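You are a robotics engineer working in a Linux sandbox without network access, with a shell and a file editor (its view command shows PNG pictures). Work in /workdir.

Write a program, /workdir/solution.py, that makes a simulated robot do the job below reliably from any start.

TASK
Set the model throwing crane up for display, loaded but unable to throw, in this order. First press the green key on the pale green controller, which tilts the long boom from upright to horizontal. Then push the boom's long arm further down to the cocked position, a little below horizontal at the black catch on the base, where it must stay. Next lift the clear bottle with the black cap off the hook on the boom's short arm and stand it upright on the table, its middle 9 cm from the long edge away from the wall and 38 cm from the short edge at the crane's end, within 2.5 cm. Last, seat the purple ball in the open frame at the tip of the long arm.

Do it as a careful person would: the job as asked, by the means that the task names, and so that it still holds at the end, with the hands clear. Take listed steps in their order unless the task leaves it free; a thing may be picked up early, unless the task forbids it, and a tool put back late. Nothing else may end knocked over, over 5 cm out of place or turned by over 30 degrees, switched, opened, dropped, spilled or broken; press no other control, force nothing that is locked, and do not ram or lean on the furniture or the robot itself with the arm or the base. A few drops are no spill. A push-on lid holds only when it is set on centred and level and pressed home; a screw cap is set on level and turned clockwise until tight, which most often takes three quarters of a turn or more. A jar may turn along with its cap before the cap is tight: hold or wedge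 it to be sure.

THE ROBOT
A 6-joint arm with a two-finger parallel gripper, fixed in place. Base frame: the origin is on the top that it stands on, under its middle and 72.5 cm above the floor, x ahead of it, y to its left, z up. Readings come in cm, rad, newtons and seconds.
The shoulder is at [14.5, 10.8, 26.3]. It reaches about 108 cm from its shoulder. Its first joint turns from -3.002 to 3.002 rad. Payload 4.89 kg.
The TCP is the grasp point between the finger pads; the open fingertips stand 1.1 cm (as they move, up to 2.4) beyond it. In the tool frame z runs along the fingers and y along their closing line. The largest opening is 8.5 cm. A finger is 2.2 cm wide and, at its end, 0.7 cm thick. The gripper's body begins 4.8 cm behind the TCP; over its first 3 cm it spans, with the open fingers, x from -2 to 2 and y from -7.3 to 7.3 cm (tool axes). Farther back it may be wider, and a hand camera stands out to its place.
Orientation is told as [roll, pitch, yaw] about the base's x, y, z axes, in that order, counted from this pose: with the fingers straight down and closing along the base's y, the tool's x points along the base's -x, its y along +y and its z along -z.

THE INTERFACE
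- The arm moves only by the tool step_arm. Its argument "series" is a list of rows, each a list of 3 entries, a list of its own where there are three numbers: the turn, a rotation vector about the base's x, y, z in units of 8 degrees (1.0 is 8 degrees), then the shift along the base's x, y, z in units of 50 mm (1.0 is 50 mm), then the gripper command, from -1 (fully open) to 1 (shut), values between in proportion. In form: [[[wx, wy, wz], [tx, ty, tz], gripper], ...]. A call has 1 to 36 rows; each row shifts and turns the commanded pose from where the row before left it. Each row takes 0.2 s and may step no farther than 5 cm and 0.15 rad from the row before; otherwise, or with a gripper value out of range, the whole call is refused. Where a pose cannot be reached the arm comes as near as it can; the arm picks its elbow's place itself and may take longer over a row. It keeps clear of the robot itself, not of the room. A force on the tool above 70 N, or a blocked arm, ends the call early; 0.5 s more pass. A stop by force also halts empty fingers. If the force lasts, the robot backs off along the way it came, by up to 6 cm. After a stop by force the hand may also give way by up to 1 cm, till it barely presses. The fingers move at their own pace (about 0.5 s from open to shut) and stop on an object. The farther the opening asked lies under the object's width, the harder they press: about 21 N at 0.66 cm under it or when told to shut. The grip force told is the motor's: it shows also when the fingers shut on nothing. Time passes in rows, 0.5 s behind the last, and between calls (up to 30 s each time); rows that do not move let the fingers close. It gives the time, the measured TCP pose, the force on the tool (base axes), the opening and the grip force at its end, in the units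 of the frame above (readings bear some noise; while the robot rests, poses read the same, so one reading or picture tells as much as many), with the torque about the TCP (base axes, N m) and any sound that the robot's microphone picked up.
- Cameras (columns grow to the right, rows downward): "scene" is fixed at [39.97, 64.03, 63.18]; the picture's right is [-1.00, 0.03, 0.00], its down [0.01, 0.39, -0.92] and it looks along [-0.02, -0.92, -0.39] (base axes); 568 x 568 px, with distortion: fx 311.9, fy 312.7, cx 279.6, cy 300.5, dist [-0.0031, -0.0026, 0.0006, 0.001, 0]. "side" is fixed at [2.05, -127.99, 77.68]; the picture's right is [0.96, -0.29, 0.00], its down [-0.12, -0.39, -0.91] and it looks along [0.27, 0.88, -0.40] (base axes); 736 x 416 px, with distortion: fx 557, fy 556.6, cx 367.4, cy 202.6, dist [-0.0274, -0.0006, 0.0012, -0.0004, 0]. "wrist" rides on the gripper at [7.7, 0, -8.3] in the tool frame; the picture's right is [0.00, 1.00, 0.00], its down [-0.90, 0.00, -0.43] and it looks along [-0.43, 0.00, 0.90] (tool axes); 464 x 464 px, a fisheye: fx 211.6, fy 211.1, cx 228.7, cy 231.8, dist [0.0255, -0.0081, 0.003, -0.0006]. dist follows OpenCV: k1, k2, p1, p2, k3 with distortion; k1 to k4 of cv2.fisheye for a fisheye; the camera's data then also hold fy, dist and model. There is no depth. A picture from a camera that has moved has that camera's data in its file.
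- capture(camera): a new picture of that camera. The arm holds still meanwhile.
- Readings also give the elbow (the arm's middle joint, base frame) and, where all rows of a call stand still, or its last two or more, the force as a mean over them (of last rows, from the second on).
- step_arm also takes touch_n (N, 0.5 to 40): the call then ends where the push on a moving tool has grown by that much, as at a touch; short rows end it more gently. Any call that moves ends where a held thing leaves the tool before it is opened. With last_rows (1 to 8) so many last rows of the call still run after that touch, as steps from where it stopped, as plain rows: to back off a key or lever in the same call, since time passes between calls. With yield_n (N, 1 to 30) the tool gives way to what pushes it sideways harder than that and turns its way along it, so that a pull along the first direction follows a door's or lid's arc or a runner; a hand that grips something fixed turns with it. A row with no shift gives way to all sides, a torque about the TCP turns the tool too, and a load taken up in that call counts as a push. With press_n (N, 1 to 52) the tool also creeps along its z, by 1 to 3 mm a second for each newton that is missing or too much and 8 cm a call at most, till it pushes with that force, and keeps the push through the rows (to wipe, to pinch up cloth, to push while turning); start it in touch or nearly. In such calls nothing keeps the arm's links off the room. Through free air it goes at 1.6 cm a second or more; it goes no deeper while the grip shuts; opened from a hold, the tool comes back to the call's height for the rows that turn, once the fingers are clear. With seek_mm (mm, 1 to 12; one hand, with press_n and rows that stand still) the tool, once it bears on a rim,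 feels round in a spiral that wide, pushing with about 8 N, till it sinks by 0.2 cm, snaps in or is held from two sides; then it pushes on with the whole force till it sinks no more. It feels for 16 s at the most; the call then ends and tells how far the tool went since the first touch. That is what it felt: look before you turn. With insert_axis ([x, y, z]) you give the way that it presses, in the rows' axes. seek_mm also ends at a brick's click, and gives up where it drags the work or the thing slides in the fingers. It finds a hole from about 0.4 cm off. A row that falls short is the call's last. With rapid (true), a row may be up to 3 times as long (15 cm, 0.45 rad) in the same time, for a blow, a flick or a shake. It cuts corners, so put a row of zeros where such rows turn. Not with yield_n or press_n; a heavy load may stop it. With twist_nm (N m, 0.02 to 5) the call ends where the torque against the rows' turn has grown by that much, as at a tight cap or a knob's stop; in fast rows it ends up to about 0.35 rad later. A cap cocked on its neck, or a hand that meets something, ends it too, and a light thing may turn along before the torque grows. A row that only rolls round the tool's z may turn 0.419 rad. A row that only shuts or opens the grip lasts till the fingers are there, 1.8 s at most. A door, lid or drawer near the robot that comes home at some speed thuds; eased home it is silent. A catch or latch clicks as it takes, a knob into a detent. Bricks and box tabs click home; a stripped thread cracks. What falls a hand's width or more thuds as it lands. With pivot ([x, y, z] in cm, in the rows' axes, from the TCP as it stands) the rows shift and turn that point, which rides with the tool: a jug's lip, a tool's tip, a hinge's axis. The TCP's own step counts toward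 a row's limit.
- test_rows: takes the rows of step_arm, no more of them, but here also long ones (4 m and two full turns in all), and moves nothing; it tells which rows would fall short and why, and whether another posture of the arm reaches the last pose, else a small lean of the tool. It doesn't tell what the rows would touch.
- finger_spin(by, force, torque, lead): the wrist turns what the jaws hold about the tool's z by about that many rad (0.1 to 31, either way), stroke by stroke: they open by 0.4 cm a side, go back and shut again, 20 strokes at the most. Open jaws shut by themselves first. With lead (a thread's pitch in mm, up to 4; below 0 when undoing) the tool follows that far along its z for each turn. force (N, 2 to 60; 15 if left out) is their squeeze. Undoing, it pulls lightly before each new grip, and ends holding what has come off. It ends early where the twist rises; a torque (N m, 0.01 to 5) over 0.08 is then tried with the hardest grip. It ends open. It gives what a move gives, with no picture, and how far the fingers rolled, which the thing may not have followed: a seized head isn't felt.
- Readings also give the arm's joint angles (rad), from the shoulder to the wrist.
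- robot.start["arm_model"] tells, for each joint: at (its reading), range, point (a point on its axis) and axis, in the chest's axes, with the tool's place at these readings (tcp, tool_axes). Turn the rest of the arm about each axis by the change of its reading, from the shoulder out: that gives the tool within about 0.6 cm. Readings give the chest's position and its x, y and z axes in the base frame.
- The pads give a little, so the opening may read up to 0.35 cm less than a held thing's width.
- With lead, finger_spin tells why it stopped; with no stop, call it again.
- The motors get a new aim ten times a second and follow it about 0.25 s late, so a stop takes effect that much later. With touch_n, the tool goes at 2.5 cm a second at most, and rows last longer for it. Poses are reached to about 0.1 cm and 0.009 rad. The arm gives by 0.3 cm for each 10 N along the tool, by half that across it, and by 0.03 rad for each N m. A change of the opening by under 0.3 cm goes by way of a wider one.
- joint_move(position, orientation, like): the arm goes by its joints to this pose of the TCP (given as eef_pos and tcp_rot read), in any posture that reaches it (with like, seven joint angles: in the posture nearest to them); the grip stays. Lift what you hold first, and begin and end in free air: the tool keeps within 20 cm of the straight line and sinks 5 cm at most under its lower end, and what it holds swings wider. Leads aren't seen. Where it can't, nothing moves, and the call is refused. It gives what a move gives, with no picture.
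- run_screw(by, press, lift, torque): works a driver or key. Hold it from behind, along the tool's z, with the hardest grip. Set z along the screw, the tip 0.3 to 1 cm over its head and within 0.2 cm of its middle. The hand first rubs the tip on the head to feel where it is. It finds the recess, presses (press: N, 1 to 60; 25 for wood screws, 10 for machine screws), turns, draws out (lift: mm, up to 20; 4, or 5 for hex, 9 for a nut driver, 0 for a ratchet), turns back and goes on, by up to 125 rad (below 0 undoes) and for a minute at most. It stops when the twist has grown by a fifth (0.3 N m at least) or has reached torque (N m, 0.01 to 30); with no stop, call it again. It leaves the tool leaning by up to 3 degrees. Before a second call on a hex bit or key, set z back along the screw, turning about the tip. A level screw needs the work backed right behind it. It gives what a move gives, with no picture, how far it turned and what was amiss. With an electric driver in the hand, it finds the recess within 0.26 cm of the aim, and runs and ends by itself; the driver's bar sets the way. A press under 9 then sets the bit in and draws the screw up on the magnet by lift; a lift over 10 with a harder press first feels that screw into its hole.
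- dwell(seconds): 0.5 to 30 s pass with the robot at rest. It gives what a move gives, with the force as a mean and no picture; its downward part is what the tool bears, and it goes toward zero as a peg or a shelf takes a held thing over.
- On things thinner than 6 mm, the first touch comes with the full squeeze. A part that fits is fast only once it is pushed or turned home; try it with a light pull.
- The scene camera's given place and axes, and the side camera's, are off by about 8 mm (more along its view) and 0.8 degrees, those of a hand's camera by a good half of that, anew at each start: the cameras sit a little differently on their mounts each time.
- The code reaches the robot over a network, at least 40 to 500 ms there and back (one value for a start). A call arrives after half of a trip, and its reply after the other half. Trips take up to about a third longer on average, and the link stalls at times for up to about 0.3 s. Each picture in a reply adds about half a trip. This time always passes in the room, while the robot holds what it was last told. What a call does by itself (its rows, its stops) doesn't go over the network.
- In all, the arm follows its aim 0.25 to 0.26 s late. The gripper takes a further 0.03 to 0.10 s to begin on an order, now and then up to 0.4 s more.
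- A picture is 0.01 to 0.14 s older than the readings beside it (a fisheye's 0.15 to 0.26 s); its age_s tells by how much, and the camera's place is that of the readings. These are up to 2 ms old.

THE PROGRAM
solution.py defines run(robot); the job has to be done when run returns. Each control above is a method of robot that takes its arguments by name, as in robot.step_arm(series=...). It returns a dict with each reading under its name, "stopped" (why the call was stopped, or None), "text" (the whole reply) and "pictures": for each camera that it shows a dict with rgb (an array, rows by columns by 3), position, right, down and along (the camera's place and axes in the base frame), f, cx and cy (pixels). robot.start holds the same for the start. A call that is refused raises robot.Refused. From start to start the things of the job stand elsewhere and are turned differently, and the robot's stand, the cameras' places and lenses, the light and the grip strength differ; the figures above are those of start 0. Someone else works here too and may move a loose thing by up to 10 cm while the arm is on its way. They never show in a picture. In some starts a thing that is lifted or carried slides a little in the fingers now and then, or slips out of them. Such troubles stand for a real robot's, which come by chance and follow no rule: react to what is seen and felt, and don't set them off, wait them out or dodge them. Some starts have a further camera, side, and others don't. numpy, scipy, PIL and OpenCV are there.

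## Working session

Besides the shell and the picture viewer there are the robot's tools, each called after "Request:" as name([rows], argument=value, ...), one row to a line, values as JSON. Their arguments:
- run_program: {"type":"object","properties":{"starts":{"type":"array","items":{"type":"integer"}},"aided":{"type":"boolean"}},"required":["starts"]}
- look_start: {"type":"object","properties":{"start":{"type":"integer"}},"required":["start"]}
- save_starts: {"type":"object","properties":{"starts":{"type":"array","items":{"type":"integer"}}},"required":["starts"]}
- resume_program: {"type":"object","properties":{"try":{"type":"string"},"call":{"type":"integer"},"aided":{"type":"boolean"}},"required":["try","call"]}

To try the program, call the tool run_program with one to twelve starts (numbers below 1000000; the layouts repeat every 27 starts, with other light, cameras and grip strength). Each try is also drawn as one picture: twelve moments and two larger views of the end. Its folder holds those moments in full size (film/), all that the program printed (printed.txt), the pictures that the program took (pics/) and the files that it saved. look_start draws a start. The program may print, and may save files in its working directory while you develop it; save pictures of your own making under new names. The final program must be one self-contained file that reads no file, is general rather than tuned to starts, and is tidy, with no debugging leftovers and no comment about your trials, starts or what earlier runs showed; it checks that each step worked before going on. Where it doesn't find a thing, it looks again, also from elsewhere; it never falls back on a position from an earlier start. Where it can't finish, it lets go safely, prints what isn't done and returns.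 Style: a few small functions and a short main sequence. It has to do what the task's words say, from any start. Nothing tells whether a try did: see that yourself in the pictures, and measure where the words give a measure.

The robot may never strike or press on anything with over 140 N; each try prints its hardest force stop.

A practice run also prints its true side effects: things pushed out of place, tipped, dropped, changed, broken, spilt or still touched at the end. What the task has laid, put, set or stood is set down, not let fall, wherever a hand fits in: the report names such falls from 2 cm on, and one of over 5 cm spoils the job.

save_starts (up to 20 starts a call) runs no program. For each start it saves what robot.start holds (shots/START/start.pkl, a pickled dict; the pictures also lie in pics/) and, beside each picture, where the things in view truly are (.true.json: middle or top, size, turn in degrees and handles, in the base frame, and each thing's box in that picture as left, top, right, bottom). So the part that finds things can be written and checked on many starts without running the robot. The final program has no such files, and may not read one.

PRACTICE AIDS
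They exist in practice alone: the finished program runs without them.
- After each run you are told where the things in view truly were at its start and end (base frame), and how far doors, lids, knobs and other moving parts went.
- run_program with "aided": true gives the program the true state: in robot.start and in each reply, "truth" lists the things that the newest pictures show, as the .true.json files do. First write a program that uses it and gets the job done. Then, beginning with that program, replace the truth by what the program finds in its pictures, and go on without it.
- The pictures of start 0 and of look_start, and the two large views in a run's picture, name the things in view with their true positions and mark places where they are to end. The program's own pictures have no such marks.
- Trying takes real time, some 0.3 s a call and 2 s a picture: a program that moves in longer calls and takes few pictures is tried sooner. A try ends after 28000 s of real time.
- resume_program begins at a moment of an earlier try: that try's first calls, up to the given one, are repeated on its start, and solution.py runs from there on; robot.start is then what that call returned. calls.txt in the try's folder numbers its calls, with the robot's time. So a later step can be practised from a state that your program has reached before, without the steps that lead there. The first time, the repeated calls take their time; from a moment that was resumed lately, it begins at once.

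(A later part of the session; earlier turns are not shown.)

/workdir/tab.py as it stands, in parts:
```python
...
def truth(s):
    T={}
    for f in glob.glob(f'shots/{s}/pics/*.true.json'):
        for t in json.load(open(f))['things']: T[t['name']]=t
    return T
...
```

View /workdir/v/a.png

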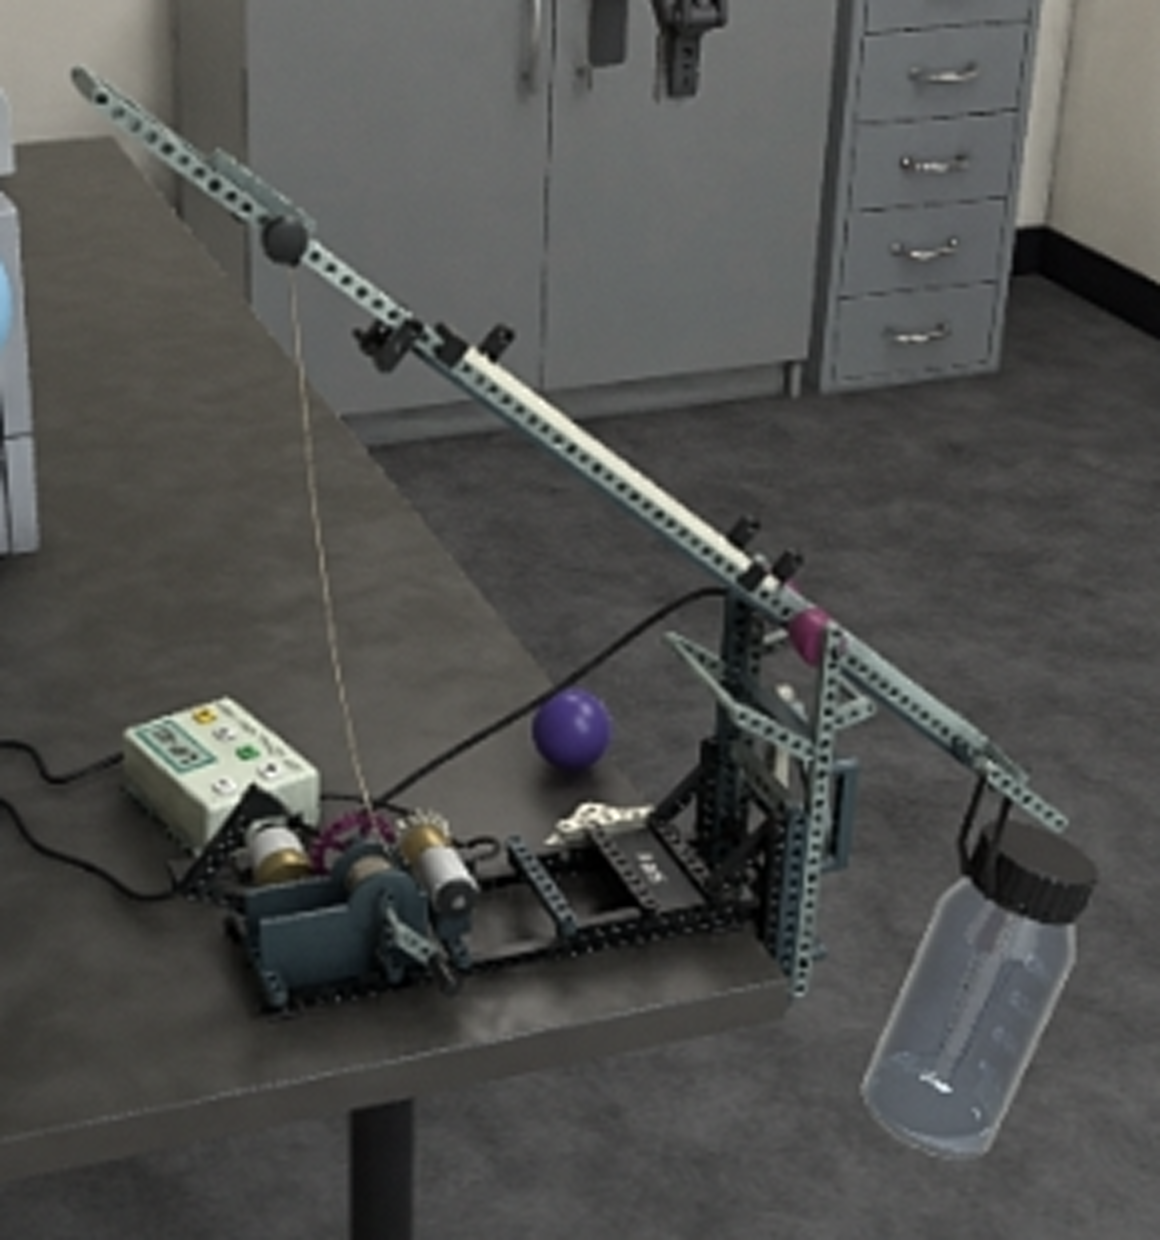

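View /workdir/v/b.png

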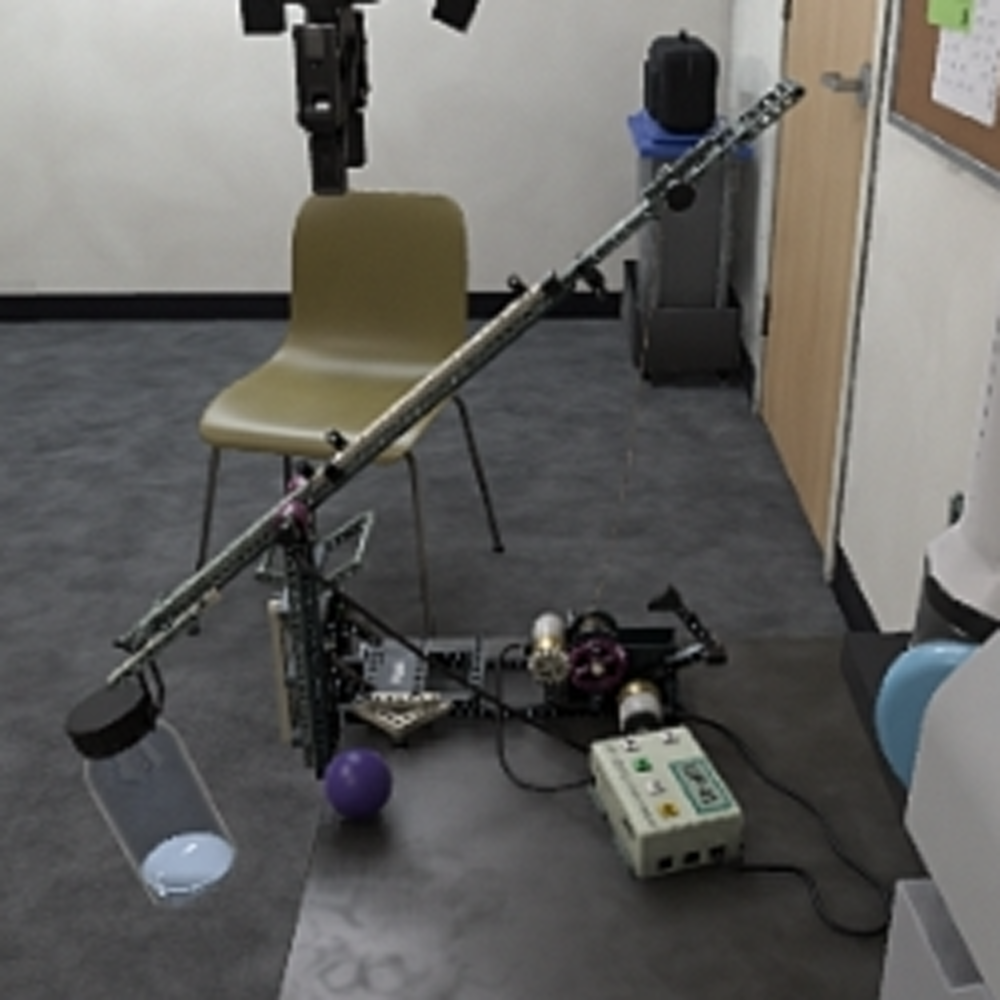

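View /workdir/v/c.png

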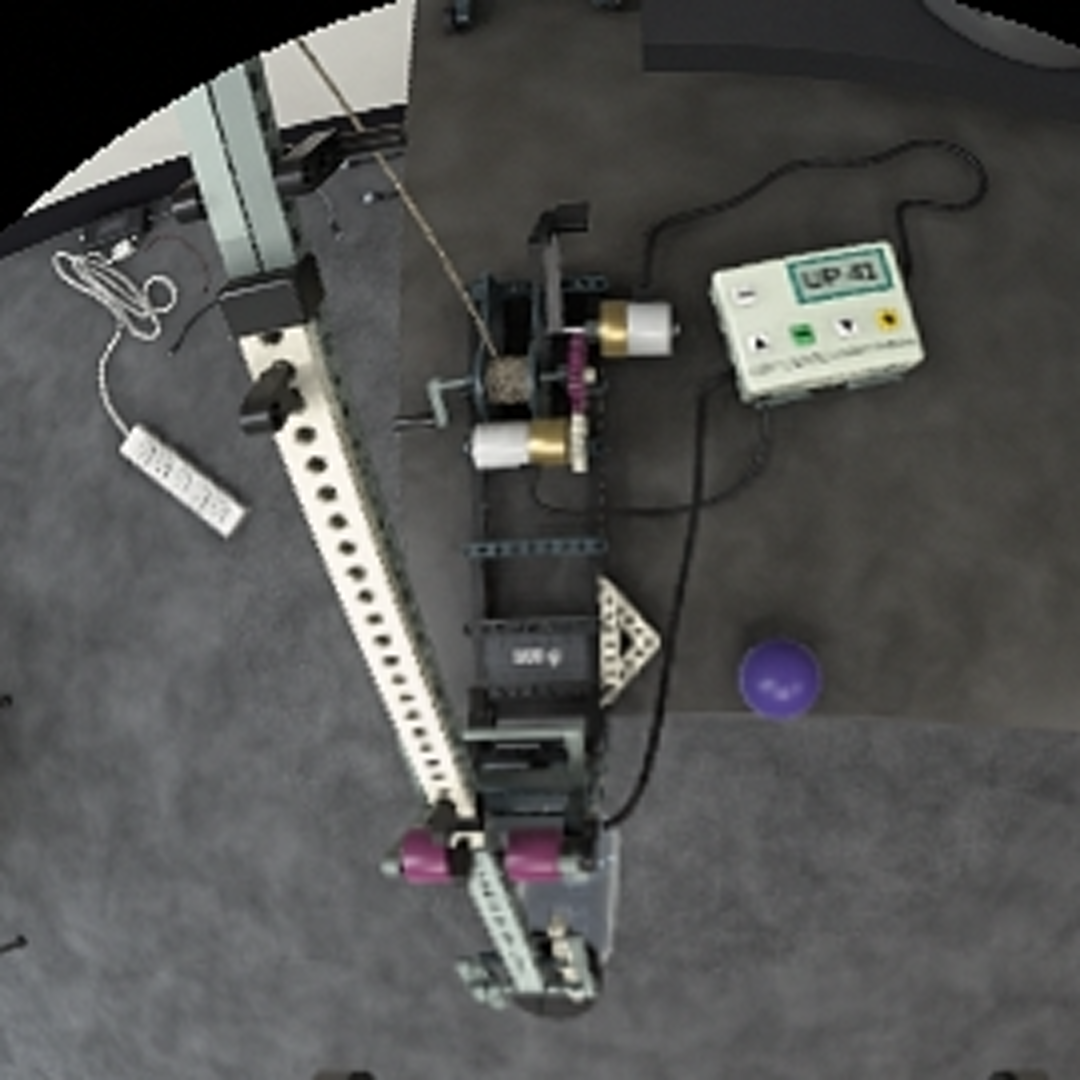

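```bash
cd /workdir; python3 -c "
from tab import *
seen=set(('level key','long boom','drinking bottle','grey table','plastic ball','boom ball frame','winch string','angle sensor cable'))
for s in range(27):
    for n,t in truth(s).items():
        if n not in seen: seen.add(n); print(s,t)
import cv2
for cam,name in (('wrist','w'),('scene','s')):
    ims=[cv2.resize(cv2.imread(f'shots/{s}/pics/000_{cam}.png'),(320,320),interpolation=cv2.INTER_AREA) for s in range(27)]+[np.zeros((320,320,3),np.uint8)]*3
    for s in range(27): cv2.putText(ims[s],str(s),(5,20),0,0.7,(0,255,255),2)
    cv2.imwrite(f'v/{name}.png',np.vstack([np.hstack(ims[i*6:i*6+6]) for i in range(5)]))
for s in range(27):
    st=pickle.load(open(f'shots/{s}/start.pkl','rb')); p=st['pictures']['side']; print(s,p['position'],p['f'],p['rgb'].shape, st['joint angles'])
"
```

```text
5 {'name': 'arm key', 'centre': [31.1, -9.7, 4.5], 'handles': [[31.1, -9.7, 4.7]], 'moves': 'slides', 'axis': [0.0, 0.0, -1.0], 'now': -0.0, 'shut_open': [0.0, 0.2]}
5 {'name': 'winch motor pinion', 'centre': [38.7, -25.1, 5.0], 'moves': 'turns', 'axis': [0.0, -1.0, 0.0], 'pivot': [38.7, -29.0, 5.0], 'now': 0.0, 'shut_open': [0.0, 360.0], 'box': [261, 308, 271, 316]}
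5 {'name': 'throw key', 'centre': [30.4, -7.2, 4.5], 'handles': [[30.4, -7.2, 4.7]], 'moves': 'slides', 'axis': [0.0, 0.0, -1.0], 'now': -0.0, 'shut_open': [0.0, 0.2]}
7 {'name': 'winch crank', 'centre': [34.9, -29.1, 4.8], 'handles': [[36.5, -35.5, 3.2]], 'moves': 'turns', 'axis': [0.0, 1.0, 0.0], 'pivot': [34.7, -29.0, 5.0], 'now': 0.0, 'shut_open': [0.0, 360.0], 'box': [283, 350, 301, 376]}
24 {'name': 'model crane', 'centre': [44.7, -26.6, 5.4], 'size': [14.4, 35.5, 28.6], 'yaw': 90.0, 'tilt': 0, 'foot_top_z': [-8.9, 19.7], 'box': [232, 314, 326, 381]}
25 {'name': 'boom catch', 'centre': [27.2, -26.5, 6.2], 'handles': [[24.7, -25.4, 6.1]], 'moves': 'turns', 'axis': [0.0, -1.0, 0.0], 'pivot': [31.2, -26.8, 2.4], 'now': -0.0, 'shut_open': [0.0, 20.0], 'box': [274, 301, 297, 322]}
0 [   2.05 -127.99   77.68] 557.0 (416, 736, 3) [-0.667, -0.005, 0.0, 1.487, 1.482, 1.571, -0.667]
1 [90.88 70.23 46.57] 521.1 (416, 736, 3) [-0.377, -0.154, 0.0, 1.531, 1.375, 1.571, -0.375]
2 [132.13  -6.22  55.95] 402.0 (416, 736, 3) [-0.274, 0.047, 0.0, 1.525, 1.571, 1.571, -0.272]
3 [  19.09 -132.77   75.88] 557.0 (416, 736, 3) [-0.431, -0.01, 0.0, 1.466, 1.456, 1.571, -0.429]
4 [ 93.99 -89.05  48.49] 398.6 (416, 736, 3) [-0.806, -0.134, 0.0, 1.573, 1.438, 1.573, -0.806]
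5 [134.66 -11.58  48.35] 404.6 (416, 736, 3) [-0.559, -0.215, 0.0, 1.735, 1.52, 1.571, -0.559]
6 [92.8  71.01 40.61] 514.5 (416, 736, 3) [-1.265, -0.147, 0.0, 1.457, 1.312, 1.571, -1.265]
7 [76.57 77.23 44.73] 537.7 (416, 736, 3) [-1.009, 0.017, 0.0, 1.485, 1.503, 1.571, -1.009]
8 [ 16.54 -97.66  63.91] 493.8 (416, 736, 3) [0.035, -0.169, 0.0, 1.698, 1.531, 1.571, 0.037]
9 [125.12  67.76  73.68] 557.0 (416, 736, 3) [-1.417, 0.061, 0.0, 1.473, 1.534, 1.571, -1.415]
10 [113.25 -62.97  63.11] 361.7 (416, 736, 3) [-0.759, -0.185, 0.0, 1.475, 1.29, 1.571, -0.759]
11 [172.93 -14.1   58.31] 557.0 (416, 736, 3) [-0.494, -0.07, 0.0, 1.58, 1.51, 1.571, -0.494]
12 [121.56  45.91  45.08] 473.0 (416, 736, 3) [-0.819, 0.003, 0.0, 1.478, 1.482, 1.571, -0.817]
13 [131.42   9.25  52.03] 427.3 (416, 736, 3) [-0.449, -0.01, 0.0, 1.471, 1.461, 1.571, -0.447]
14 [ 60.76 -99.78  61.24] 455.5 (416, 736, 3) [-1.065, -0.164, 0.0, 1.466, 1.302, 1.571, -1.065]
15 [97.96 69.42 42.78] 518.3 (416, 736, 3) [-0.902, -0.188, 0.0, 1.536, 1.346, 1.571, -0.902]
16 [  46.31 -107.23   42.78] 431.9 (416, 736, 3) [-0.003, 0.122, 0.0, 1.417, 1.539, 1.571, -0.003]
17 [106.44  41.33  55.37] 445.5 (416, 736, 3) [-1.534, 0.079, 0.0, 1.422, 1.501, 1.571, -1.534]
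18 [76.65 81.02 37.91] 522.9 (416, 736, 3) [-0.408, -0.051, 0.0, 1.353, 1.302, 1.571, -0.408]
19 [ 19.06 -99.84  60.17] 483.9 (416, 736, 3) [-0.302, -0.091, 0.0, 1.641, 1.548, 1.571, -0.302]
20 [111.6   53.7   41.56] 486.3 (416, 736, 3) [-0.754, -0.169, 0.0, 1.58, 1.412, 1.571, -0.754]
21 [156.83  43.4   69.94] 557.0 (416, 736, 3) [-0.25, 0.005, 0.0, 1.412, 1.419, 1.571, -0.248]
22 [  30.88 -102.57   60.26] 490.8 (416, 736, 3) [-0.784, -0.22, 0.0, 1.499, 1.279, 1.573, -0.782]
23 [70.52 74.56 62.81] 557.0 (416, 736, 3) [-0.449, -0.295, 0.0, 1.546, 1.251, 1.571, -0.449]
24 [67.22 80.52 49.03] 556.2 (416, 736, 3) [-0.637, -0.01, 0.0, 1.55, 1.541, 1.571, -0.635]
25 [148.28  46.46  68.27] 557.0 (416, 736, 3) [-1.436, 0.002, 0.0, 1.531, 1.532, 1.571, -1.435]
26 [104.07  59.07  49.  ] 533.5 (416, 736, 3) [-0.408, -0.023, 0.0, 1.543, 1.52, 1.571, -0.407]
```

View /workdir/v/w.png

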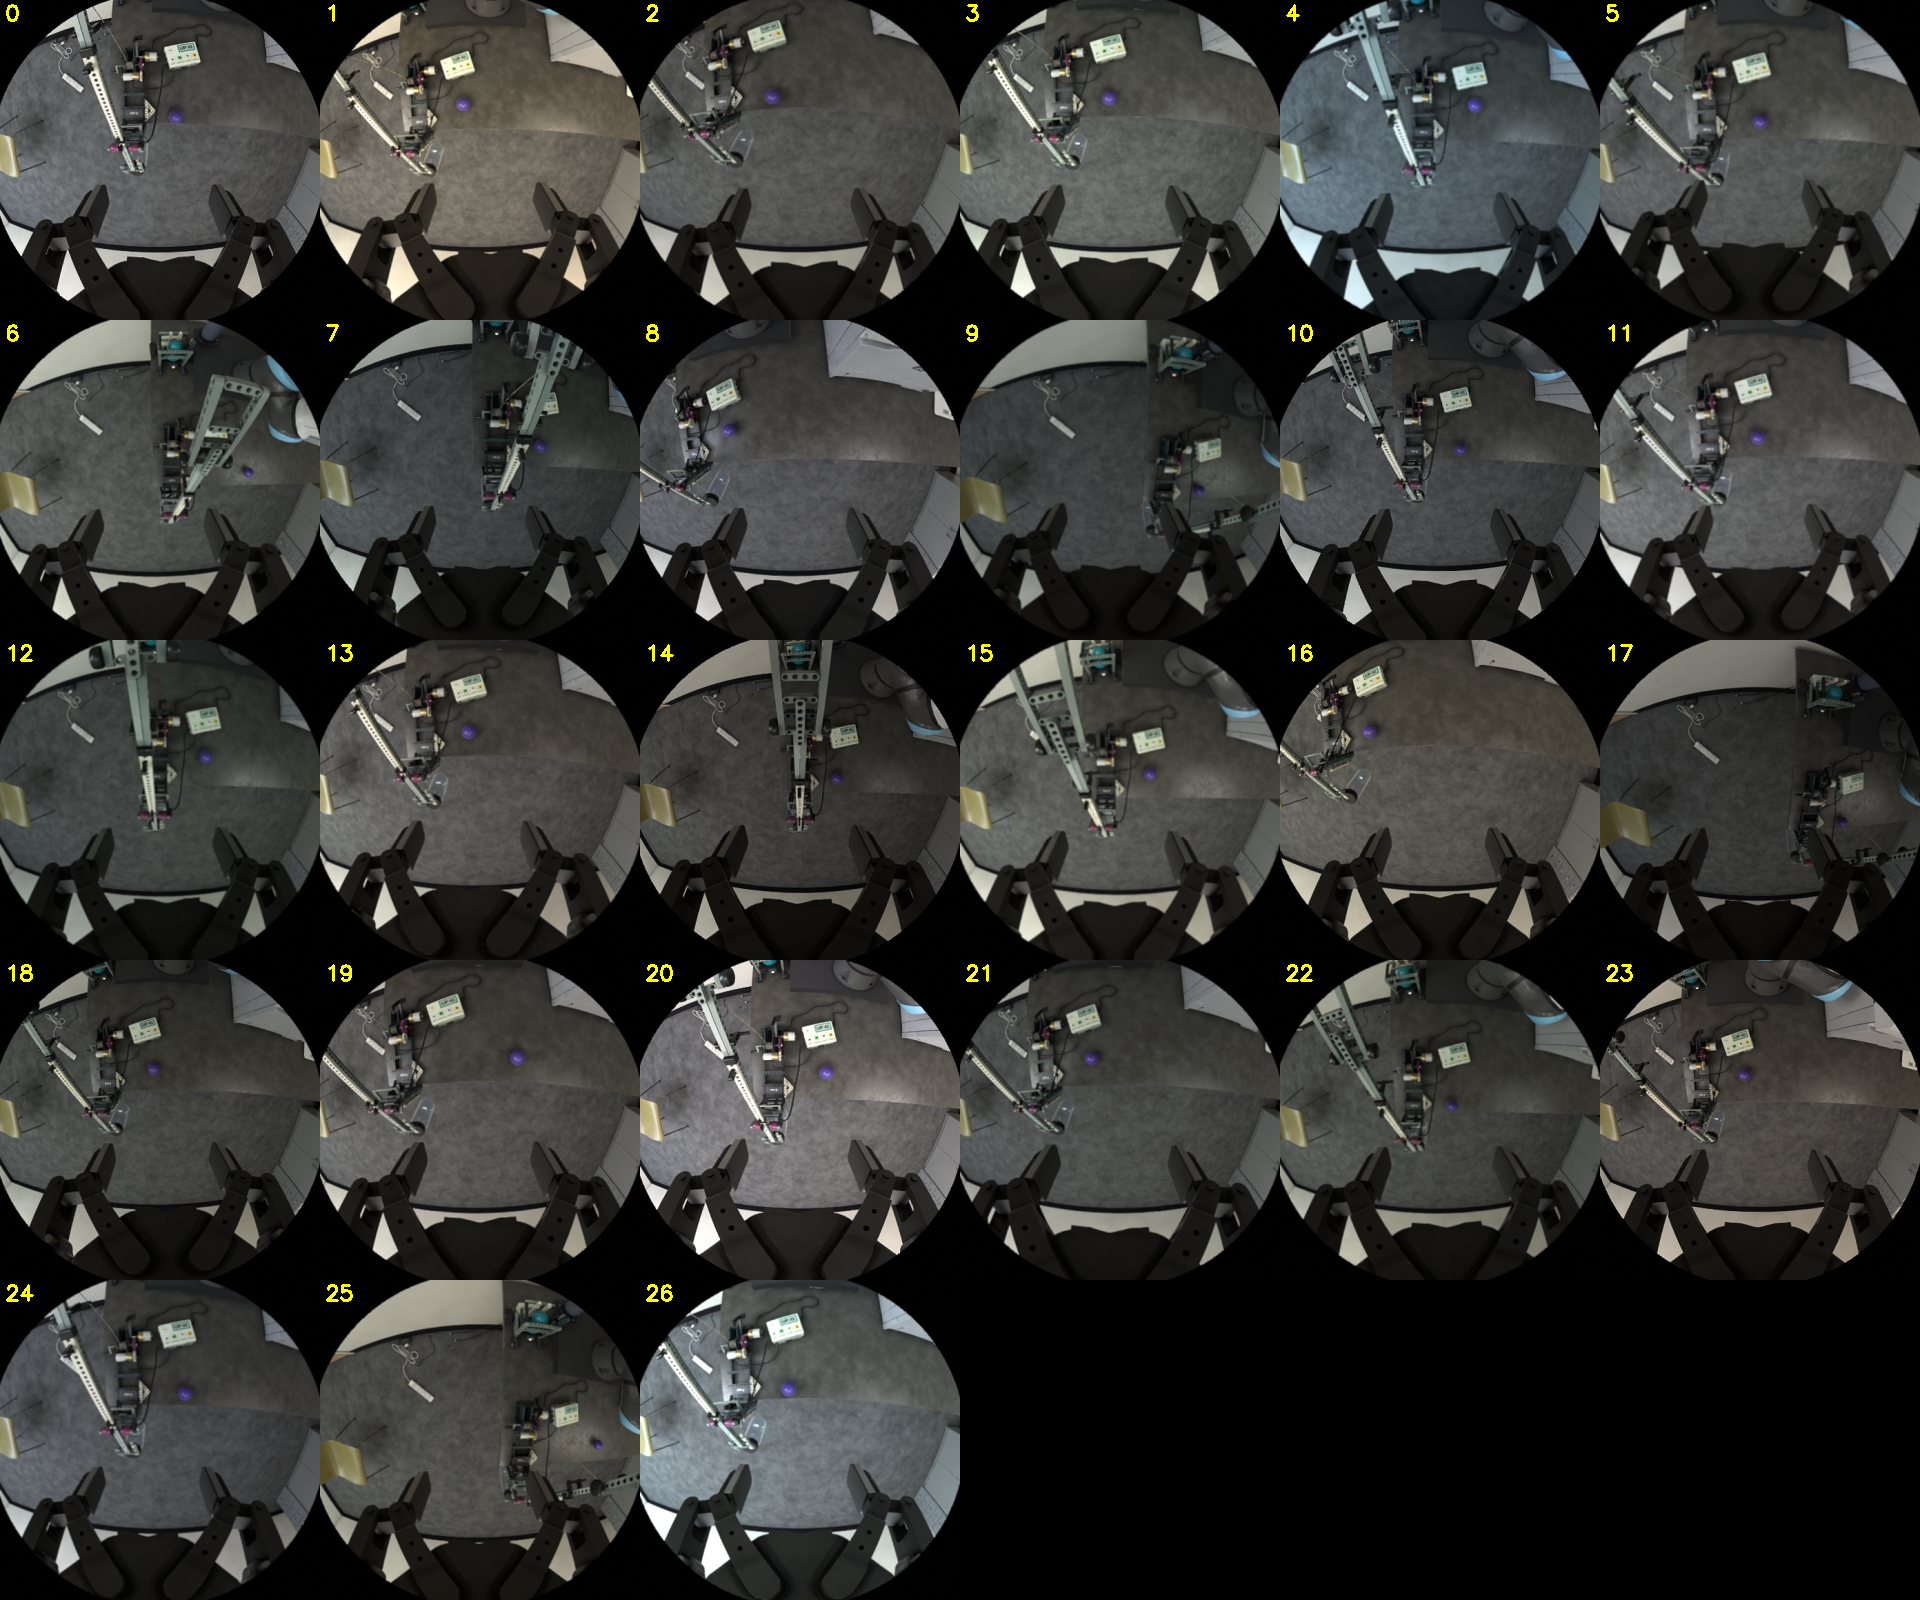

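View /workdir/v/s.png

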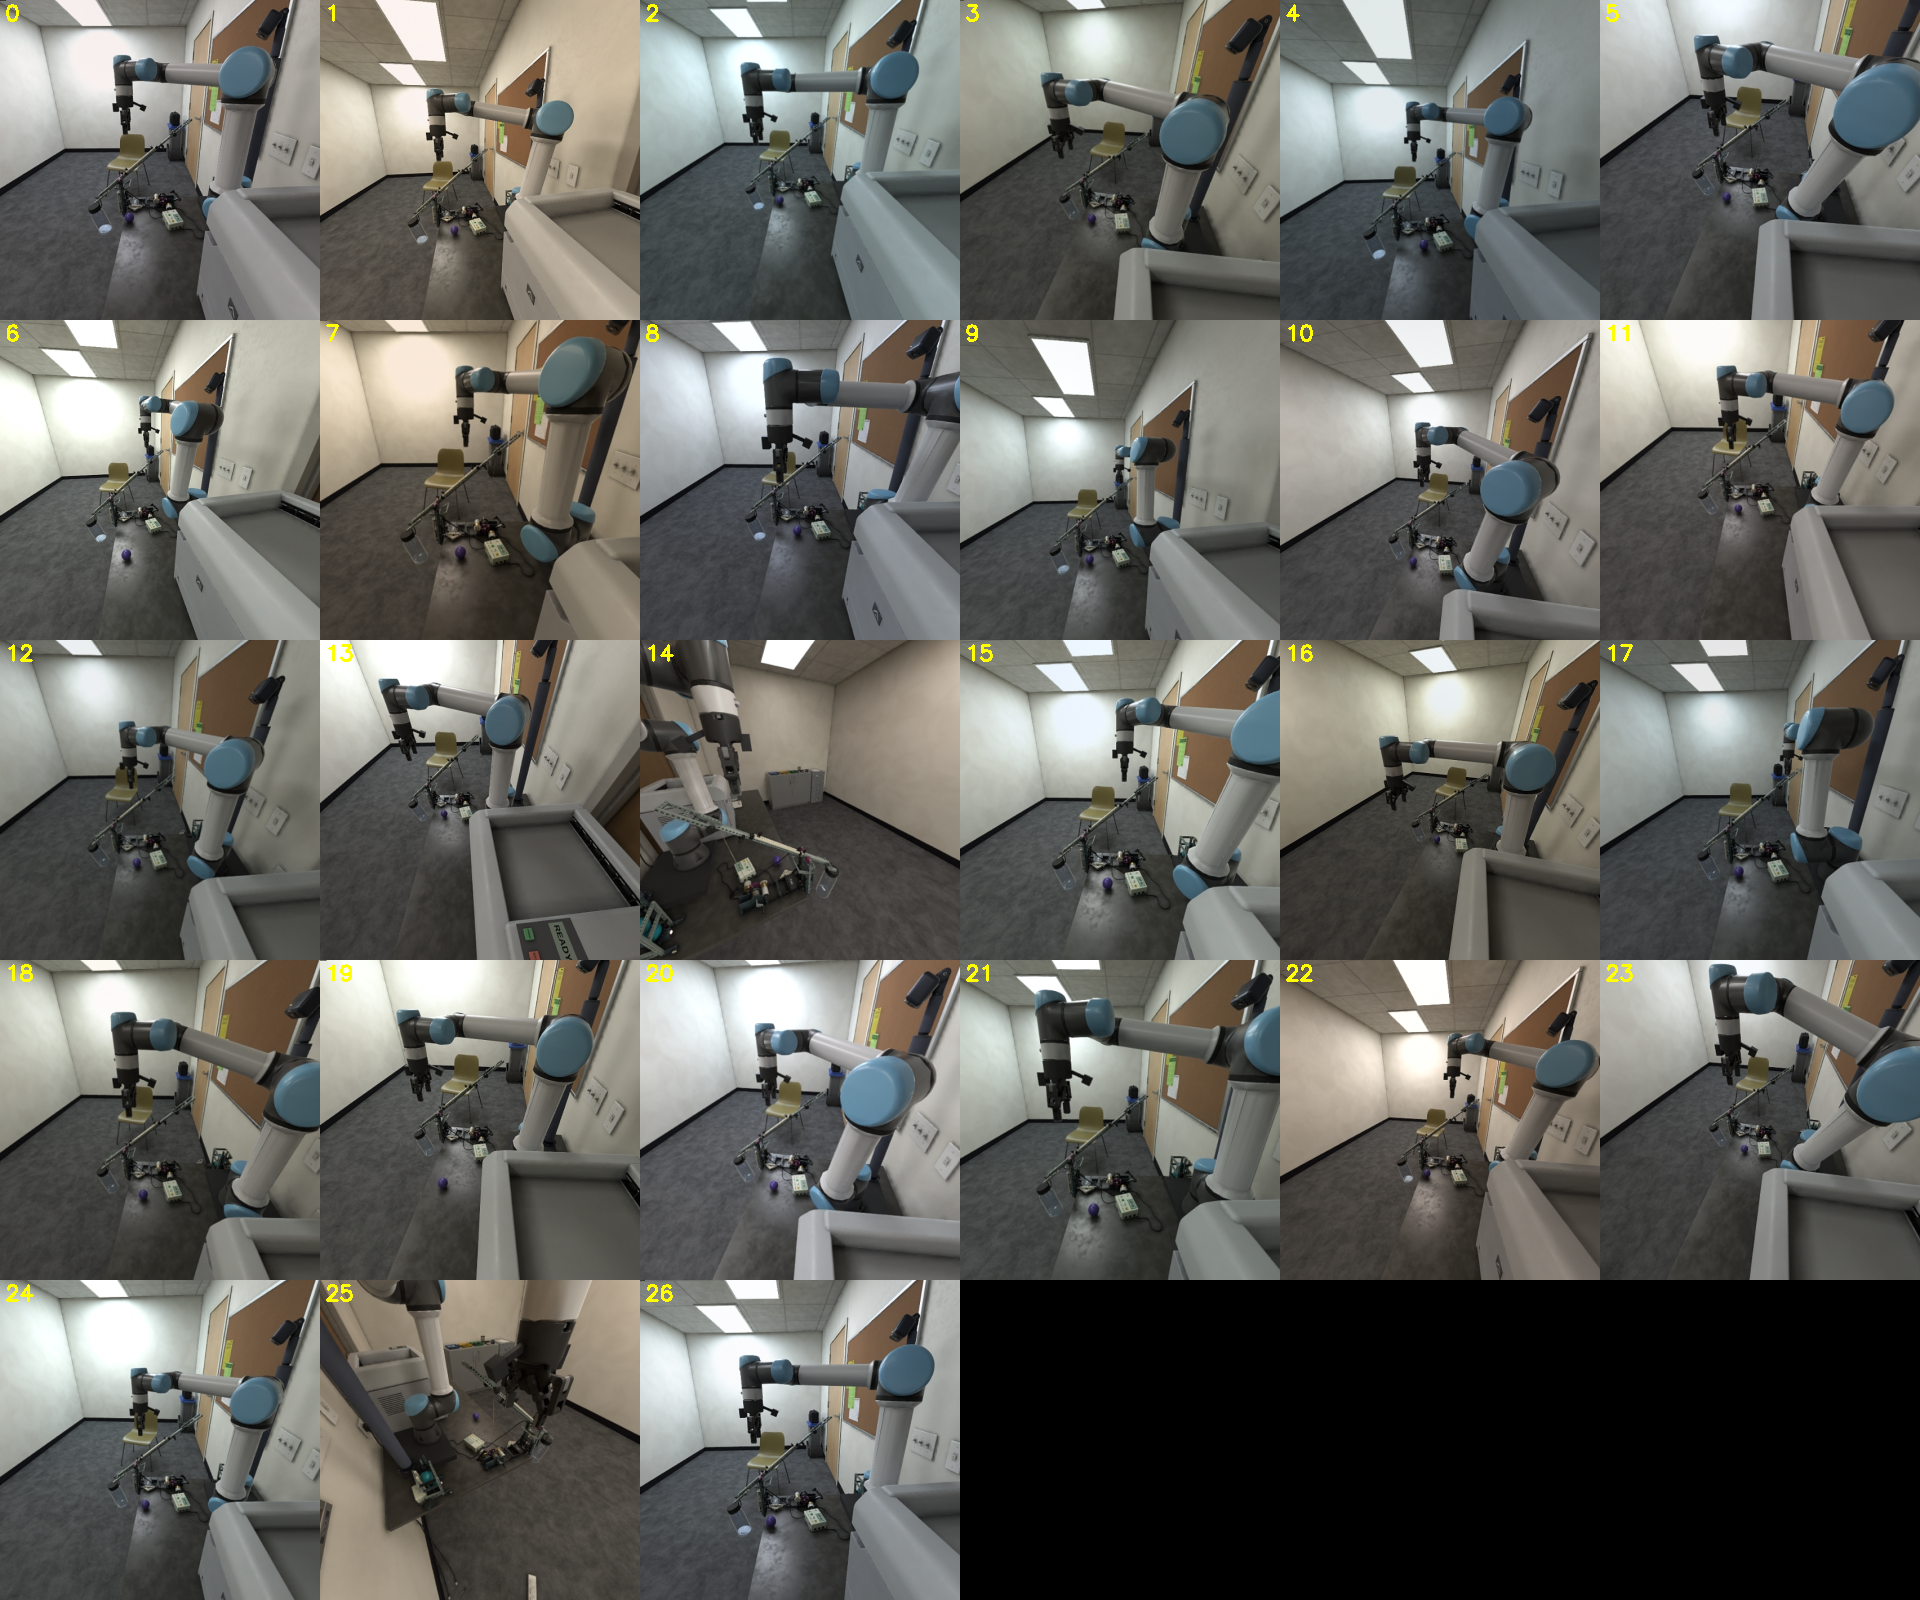

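```bash
cd /workdir; cat > lib.py <<'E'
import numpy as np, cv2, pickle
from scipy.spatial.transform import Rotation as Rot
DOWN = np.diag([-1.0, 1.0, -1.0])
def rpy(r=0,p=0,y=0): return Rot.from_euler('xyz',[r,p,y],degrees=True).as_matrix()@DOWN
def axes(z,x):
    z=np.array(z,float); z/=np.linalg.norm(z); x=np.array(x,float); x-=z*(x@z); x/=np.linalg.norm(x)
    return np.column_stack([x,np.cross(z,x),z])
class Arm:
    def __init__(s,robot):
        s.robot=robot; s.r=robot.start; s.grip=-1.0 if robot.start['grip_width']>8 else 1.0; s.n=0
    @property
    def pos(s): return np.array(s.r['eef_pos'],float)
    @property
    def rot(s): return Rot.from_euler('xyz',s.r['tcp_rot']).as_matrix()@DOWN
    def rows(s,p0,R0,p1,R1,step,turn):
        w=Rot.from_matrix(R1@R0.T).as_rotvec(); d=np.asarray(p1,float)-p0
        n=int(max(1,np.ceil(np.linalg.norm(d)/step),np.ceil(np.linalg.norm(w)/turn)))
        return [[list(w/n/np.radians(8)),list(d/n/5),s.grip]]*n
    def show(s,tag=''):
        r=s.r; print(tag,'t',r['time'],'pos',r['eef_pos'],'rot',r['tcp_rot'],'F',r['ft_force'],'M',r['moment'],'w',r['grip_width'],r['finger_force'],'q',r.get('joint angles'),'stop',r['stopped'],{k:v for k,v in r.items() if 'sound' in k or 'heard' in k},list(r.get('pictures') or []))
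    def go(s,p,R=None,step=4.0,turn=0.13,**kw):
        R=s.rot if R is None else R
        rows=s.rows(s.pos,s.rot,p,R,step,turn)
        for i in range(0,len(rows),36):
            s.r=s.robot.step_arm(series=rows[i:i+36],**kw)
            if s.r['stopped']: break
        s.show('go %s'%np.round(p,2))
        return s.r['stopped']
    def fingers(s,g,n=4):
        s.grip=g; s.r=s.robot.step_arm(series=[[[0,0,0],[0,0,0],g]]*n); s.show('grip')
    def look(s,cam='wrist',name=None):
        r=s.robot.capture(camera=cam); p=r['pictures'][cam]
        s.n+=1
        pickle.dump(dict(pic=p,truth=r.get('truth'),pos=s.pos,rot=s.rot),open(f'{name or s.n}_{cam}.pkl','wb'))
        return p
    def cam_at(s,c,target,up=(0,0,1),**kw):
        """put the wrist camera at c, looking at target; 'up' is picture up"""
        a=np.array(target,float)-c; a/=np.linalg.norm(a); d=-np.array(up,float); d-=a*(d@a); d/=np.linalg.norm(d)
        Cb=np.column_stack([np.cross(d,a),d,a])
        Ct=np.array([[0,1,0],[-0.9027,0,-0.4302],[-0.4302,0,0.9027]]).T
        R=Cb@Ct.T
        R=Rot.from_matrix(R).as_matrix()
        return s.go(np.array(c)-R@[7.7,0,-8.3],R,**kw)
E
cat > mk.sh <<'E'
#!/bin/bash
cat /workdir/lib.py "$@" > /workdir/solution.py
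E
chmod +x mk.sh
cat > e1.py <<'E'
def run(robot):
    a=Arm(robot)
    a.go([50,-10,45],rpy())
    print(a.r['text']); print(list(a.r))
    a.look(name='over')
    # bottle from +y side
    a.go([72,0,30],rpy(-45,0,0)@np.eye(3))
    a.go([76,-10,12],axes([0,-1,-0.3],[0,0,1]))
    a.look(name='b1')
    a.go([78,-17,0],axes([0,-1,0],[0,0,1]))
    a.look(name='b2')
    a.go([78,-18,-3],axes([0,-1,0.25],[0,0,1]))
    a.look(name='b3')
    a.go([76,-8,12],axes([0,-1,-0.3],[0,0,1]))
    a.go([65,0,30],rpy())
    a.go([40,-10,25],rpy())
    a.look(name='c1')
    a.go([35,-12,12],rpy())
    a.look(name='c2')
    a.fingers(1)
    a.go([31.7,-12.3,9],rpy())
    a.look(name='c3')
    a.look('side',name='c3')
    a.go([31.7,-12.3,3],rpy(),step=0.3,touch_n=4)
    print(a.r['text'])
    a.go(a.pos+[0,0,4],rpy())
    print(a.r['text'])
    for i in range(4):
        a.look('side',name='d%d'%i)
        a.r=robot.dwell(seconds=2); print(a.r['text']); print(a.r.get('truth'))
    a.go([40,-12,35],rpy())
    a.look(name='e1')
E
./mk.sh e1.py
```

```text
(no output)
```

Request:
run_program(starts=[0], aided=true)

```text
start 0: the program ran to its end; ended at 38 s after 31 calls; force stops 0; side effects: none; picture: runs/003_start0/film.png
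truly, at the start (base frame, cm): level key middle [31.7, -12.3, 4.5], slid to -0.0 (shut 0.0, open 0.2); long boom middle [51.3, -28.9, 25.2], turned to -0.0 degrees (shut 0.0, open 54.0); drinking bottle middle [75.2, -28.9, -8.6], turned 90.0 degrees; grey table middle [16.2, 53.8, -36.2], turned 90.0 degrees; plastic ball middle [53.3, -12.8, 2.6], turned 174.0 degrees; boom ball frame top [22.8, -29.0, 50.4], turned -180.0 degrees; winch string middle [32.5, -29.0, 22.1]; angle sensor cable middle [46.3, -19.3, 8.6]
truly, at the end (base frame, cm): level key middle [31.7, -12.3, 4.5], slid to -0.0 (shut 0.0, open 0.2); long boom middle [48.6, -28.9, 18.3], turned to 40.4 degrees (shut 0.0, open 54.0); drinking bottle middle [80.2, -28.9, 4.3], turned 90.0 degrees; grey table middle [16.2, 53.8, -36.2], turned 90.0 degrees; plastic ball middle [53.3, -12.8, 2.6], turned 174.0 degrees; boom ball frame top [10.5, -29.0, 19.0], turned -180.0 degrees; angle sensor cable middle [46.3, -19.3, 8.6]; up key middle [32.4, -14.8, 4.5], slid to -0.0 (shut 0.0, open 0.2); arm key middle [31.0, -9.7, 4.5], slid to -0.0 (shut 0.0, open 0.2); throw key middle [30.3, -7.2, 4.5], slid to -0.0 (shut 0.0, open 0.2); controller power key middle [29.4, -15.6, 4.5], slid to -0.0 (shut 0.0, open 0.2); winch motor pinion middle [38.6, -25.1, 5.0], turned to 1059.6 degrees (shut 0.0, open 360.0); winch string middle [32.0, -28.9, 8.0]; winch motor cable middle [41.3, -20.0, 2.0]; crane controller middle [30.2, -11.2, 2.2], turned 106.0 degrees; boom catch middle [27.1, -26.5, 6.3], turned to -0.0 degrees (shut 0.0, open 20.0)
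truly, parts that move: level key slides from 0 (shut) to 2 (open) mm: -0 at the start, -0 to 1.7 on the way, -0 at the end; long boom turns from 0 (shut) to 54 (open) degrees: -0 at the start, -0 to 40.4 on the way, 40.4 at the end; winch motor pinion turns from 0 (shut) to 360 (open) degrees: 0 at the start, 0 to 1059.6 on the way, 1059.6 at the end; up key slides from 0 (shut) to 2 (open) mm: -0 at the start, -0 to -0 on the way, -0 at the end; arm key slides from 0 (shut) to 2 (open) mm: -0 at the start, -0 to -0 on the way, -0 at the end; boom catch turns from 0 (shut) to 20 (open) degrees: -0 at the start, -0 to -0 on the way, -0 at the end; winch crank turns from 0 (shut) to 360 (open) degrees: 0 at the start, 0 to 0 on the way, 0 at the end; cart front wheel turns from 0 (shut) to 360 (open) degrees: -0.1 at the start, -0.1 to -0.1 on the way, -0.1 at the end
s': 'turns', 'axis': [0.0, -1.0, 0.0], 'pivot': [59.4, -28.9, 18.1], 'now': 40.4, 'shut_open': [0.0, 54.0]}, {'name': 'drinking bottle', 'centre': [80.2, -28.9, 4.3], 'size': [8.8, 10.1, 25.8], 'yaw': 90.0, 'tilt': 17, 'foot_top_z': [-9.5, 18.1]}, {'name': 'grey table', 'centre': [16.2, 53.8, -36.2], 'size': [182.5, 80.1, 72.5], 'yaw': 90.0, 'tilt': 0, 'foot_top_z': [-72.5, 0.0]}, {'name': 'plastic ball', 'centre': [53.3, -12.8, 2.6], 'size': [5.2, 5.2, 5.2], 'yaw': 174.0, 'tilt': 0, 'foot_top_z': [0.0, 5.2]}, {'name': 'boom ball frame', 'top': [10.5, -29.0, 19.0], 'size': [4.0, 3.6], 'yaw': -180.0}, {'name': 'up key', 'centre': [32.4, -14.8, 4.5], 'handles': [[32.4, -14.8, 4.7]], 'moves': 'slides', 'axis': [0.0, 0.0, -1.0], 'now': -0.0, 'shut_open': [0.0, 0.2]}, {'name': 'arm key', 'centre': [31.0, -9.7, 4.5], 'handles': [[31.0, -9.7, 4.7]], 'moves': 'slides', 'axis': [0.0, 0.0, -1.0], 'now': -0.0, 'shut_open':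 [0.0, 0.2]}, {'name': 'controller power key', 'centre': [29.4, -15.6, 4.5], 'handles': [[29.4, -15.6, 4.7]], 'moves': 'slides', 'axis': [0.0, 0.0, -1.0], 'now': -0.0, 'shut_open': [0.0, 0.2]}, {'name': 'throw key', 'centre': [30.3, -7.2, 4.5], 'handles': [[30.3, -7.2, 4.7]], 'moves': 'slides', 'axis': [0.0, 0.0, -1.0], 'now': -0.0, 'shut_open': [0.0, 0.2]}, {'name': 'crane controller', 'centre': [30.2, -11.2, 2.2], 'size': [11.2, 9.0, 4.4], 'yaw': 106.0, 'tilt': 0, 'foot_top_z': [0.0, 4.4]}, {'name': 'winch motor cable', 'centre': [41.3, -20.0, 2.0], 'corners': [[35.7, -14.2, 1.7], [41.1, -27.9, 5.0], [42.7, -27.0, 4.8], [39.2, -14.3, 0.8]], 'top_z': 5.0}, {'name': 'catch motor cable', 'centre': [20.5, -9.2, 0.6], 'corners': [[15.6, -0.9, 0.3], [24.1, -21.0, 1.2], [28.2, -21.5, 2.4], [18.8, 0.2, 0.3]], 'top_z': 2.4}, {'name': 'winch motor pinion', 'centre': [38.6, -25.1, 5.0], 'moves': 'turns', 'axis': [0.0, -1.0, 0.0], 'pivot': [38.6, -28.9, 5.0], 'now': 1059.6, 'shut_open': [0.0, 360.0]}, {'name': 'boom catch', 'centre': [27.1, -26.5, 6.3], 'handles': [[24.6, -25.4, 6.1]], 'moves': 'turns', 'axis': [0.0, -1.0, 0.0], 'pivot': [31.1, -26.8, 2.4], 'now': -0.0, 'shut_open': [0.0, 20.0]}, {'name': 'angle sensor cable', 'centre': [46.3, -19.3, 8.6], 'corners': [[34.3, -17.2, 1.4], [58.5, -23.0, 16.7], [58.2, -22.4, 16.7], [33.7, -16.2, 1.4]], 'top_z': 16.7}]
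go [ 40 -12  35] t 37.7 pos [40.08, -12.04, 34.98] rot [0.002, -0.002, 0.004] F [0.8, 0.4, 0.0] M [0.02, 0.03, 0.0] w 0.02 15.8 q [-0.721, -0.361, 0.0, 2.108, 1.747, 1.569, -0.726] stop None {} []
```

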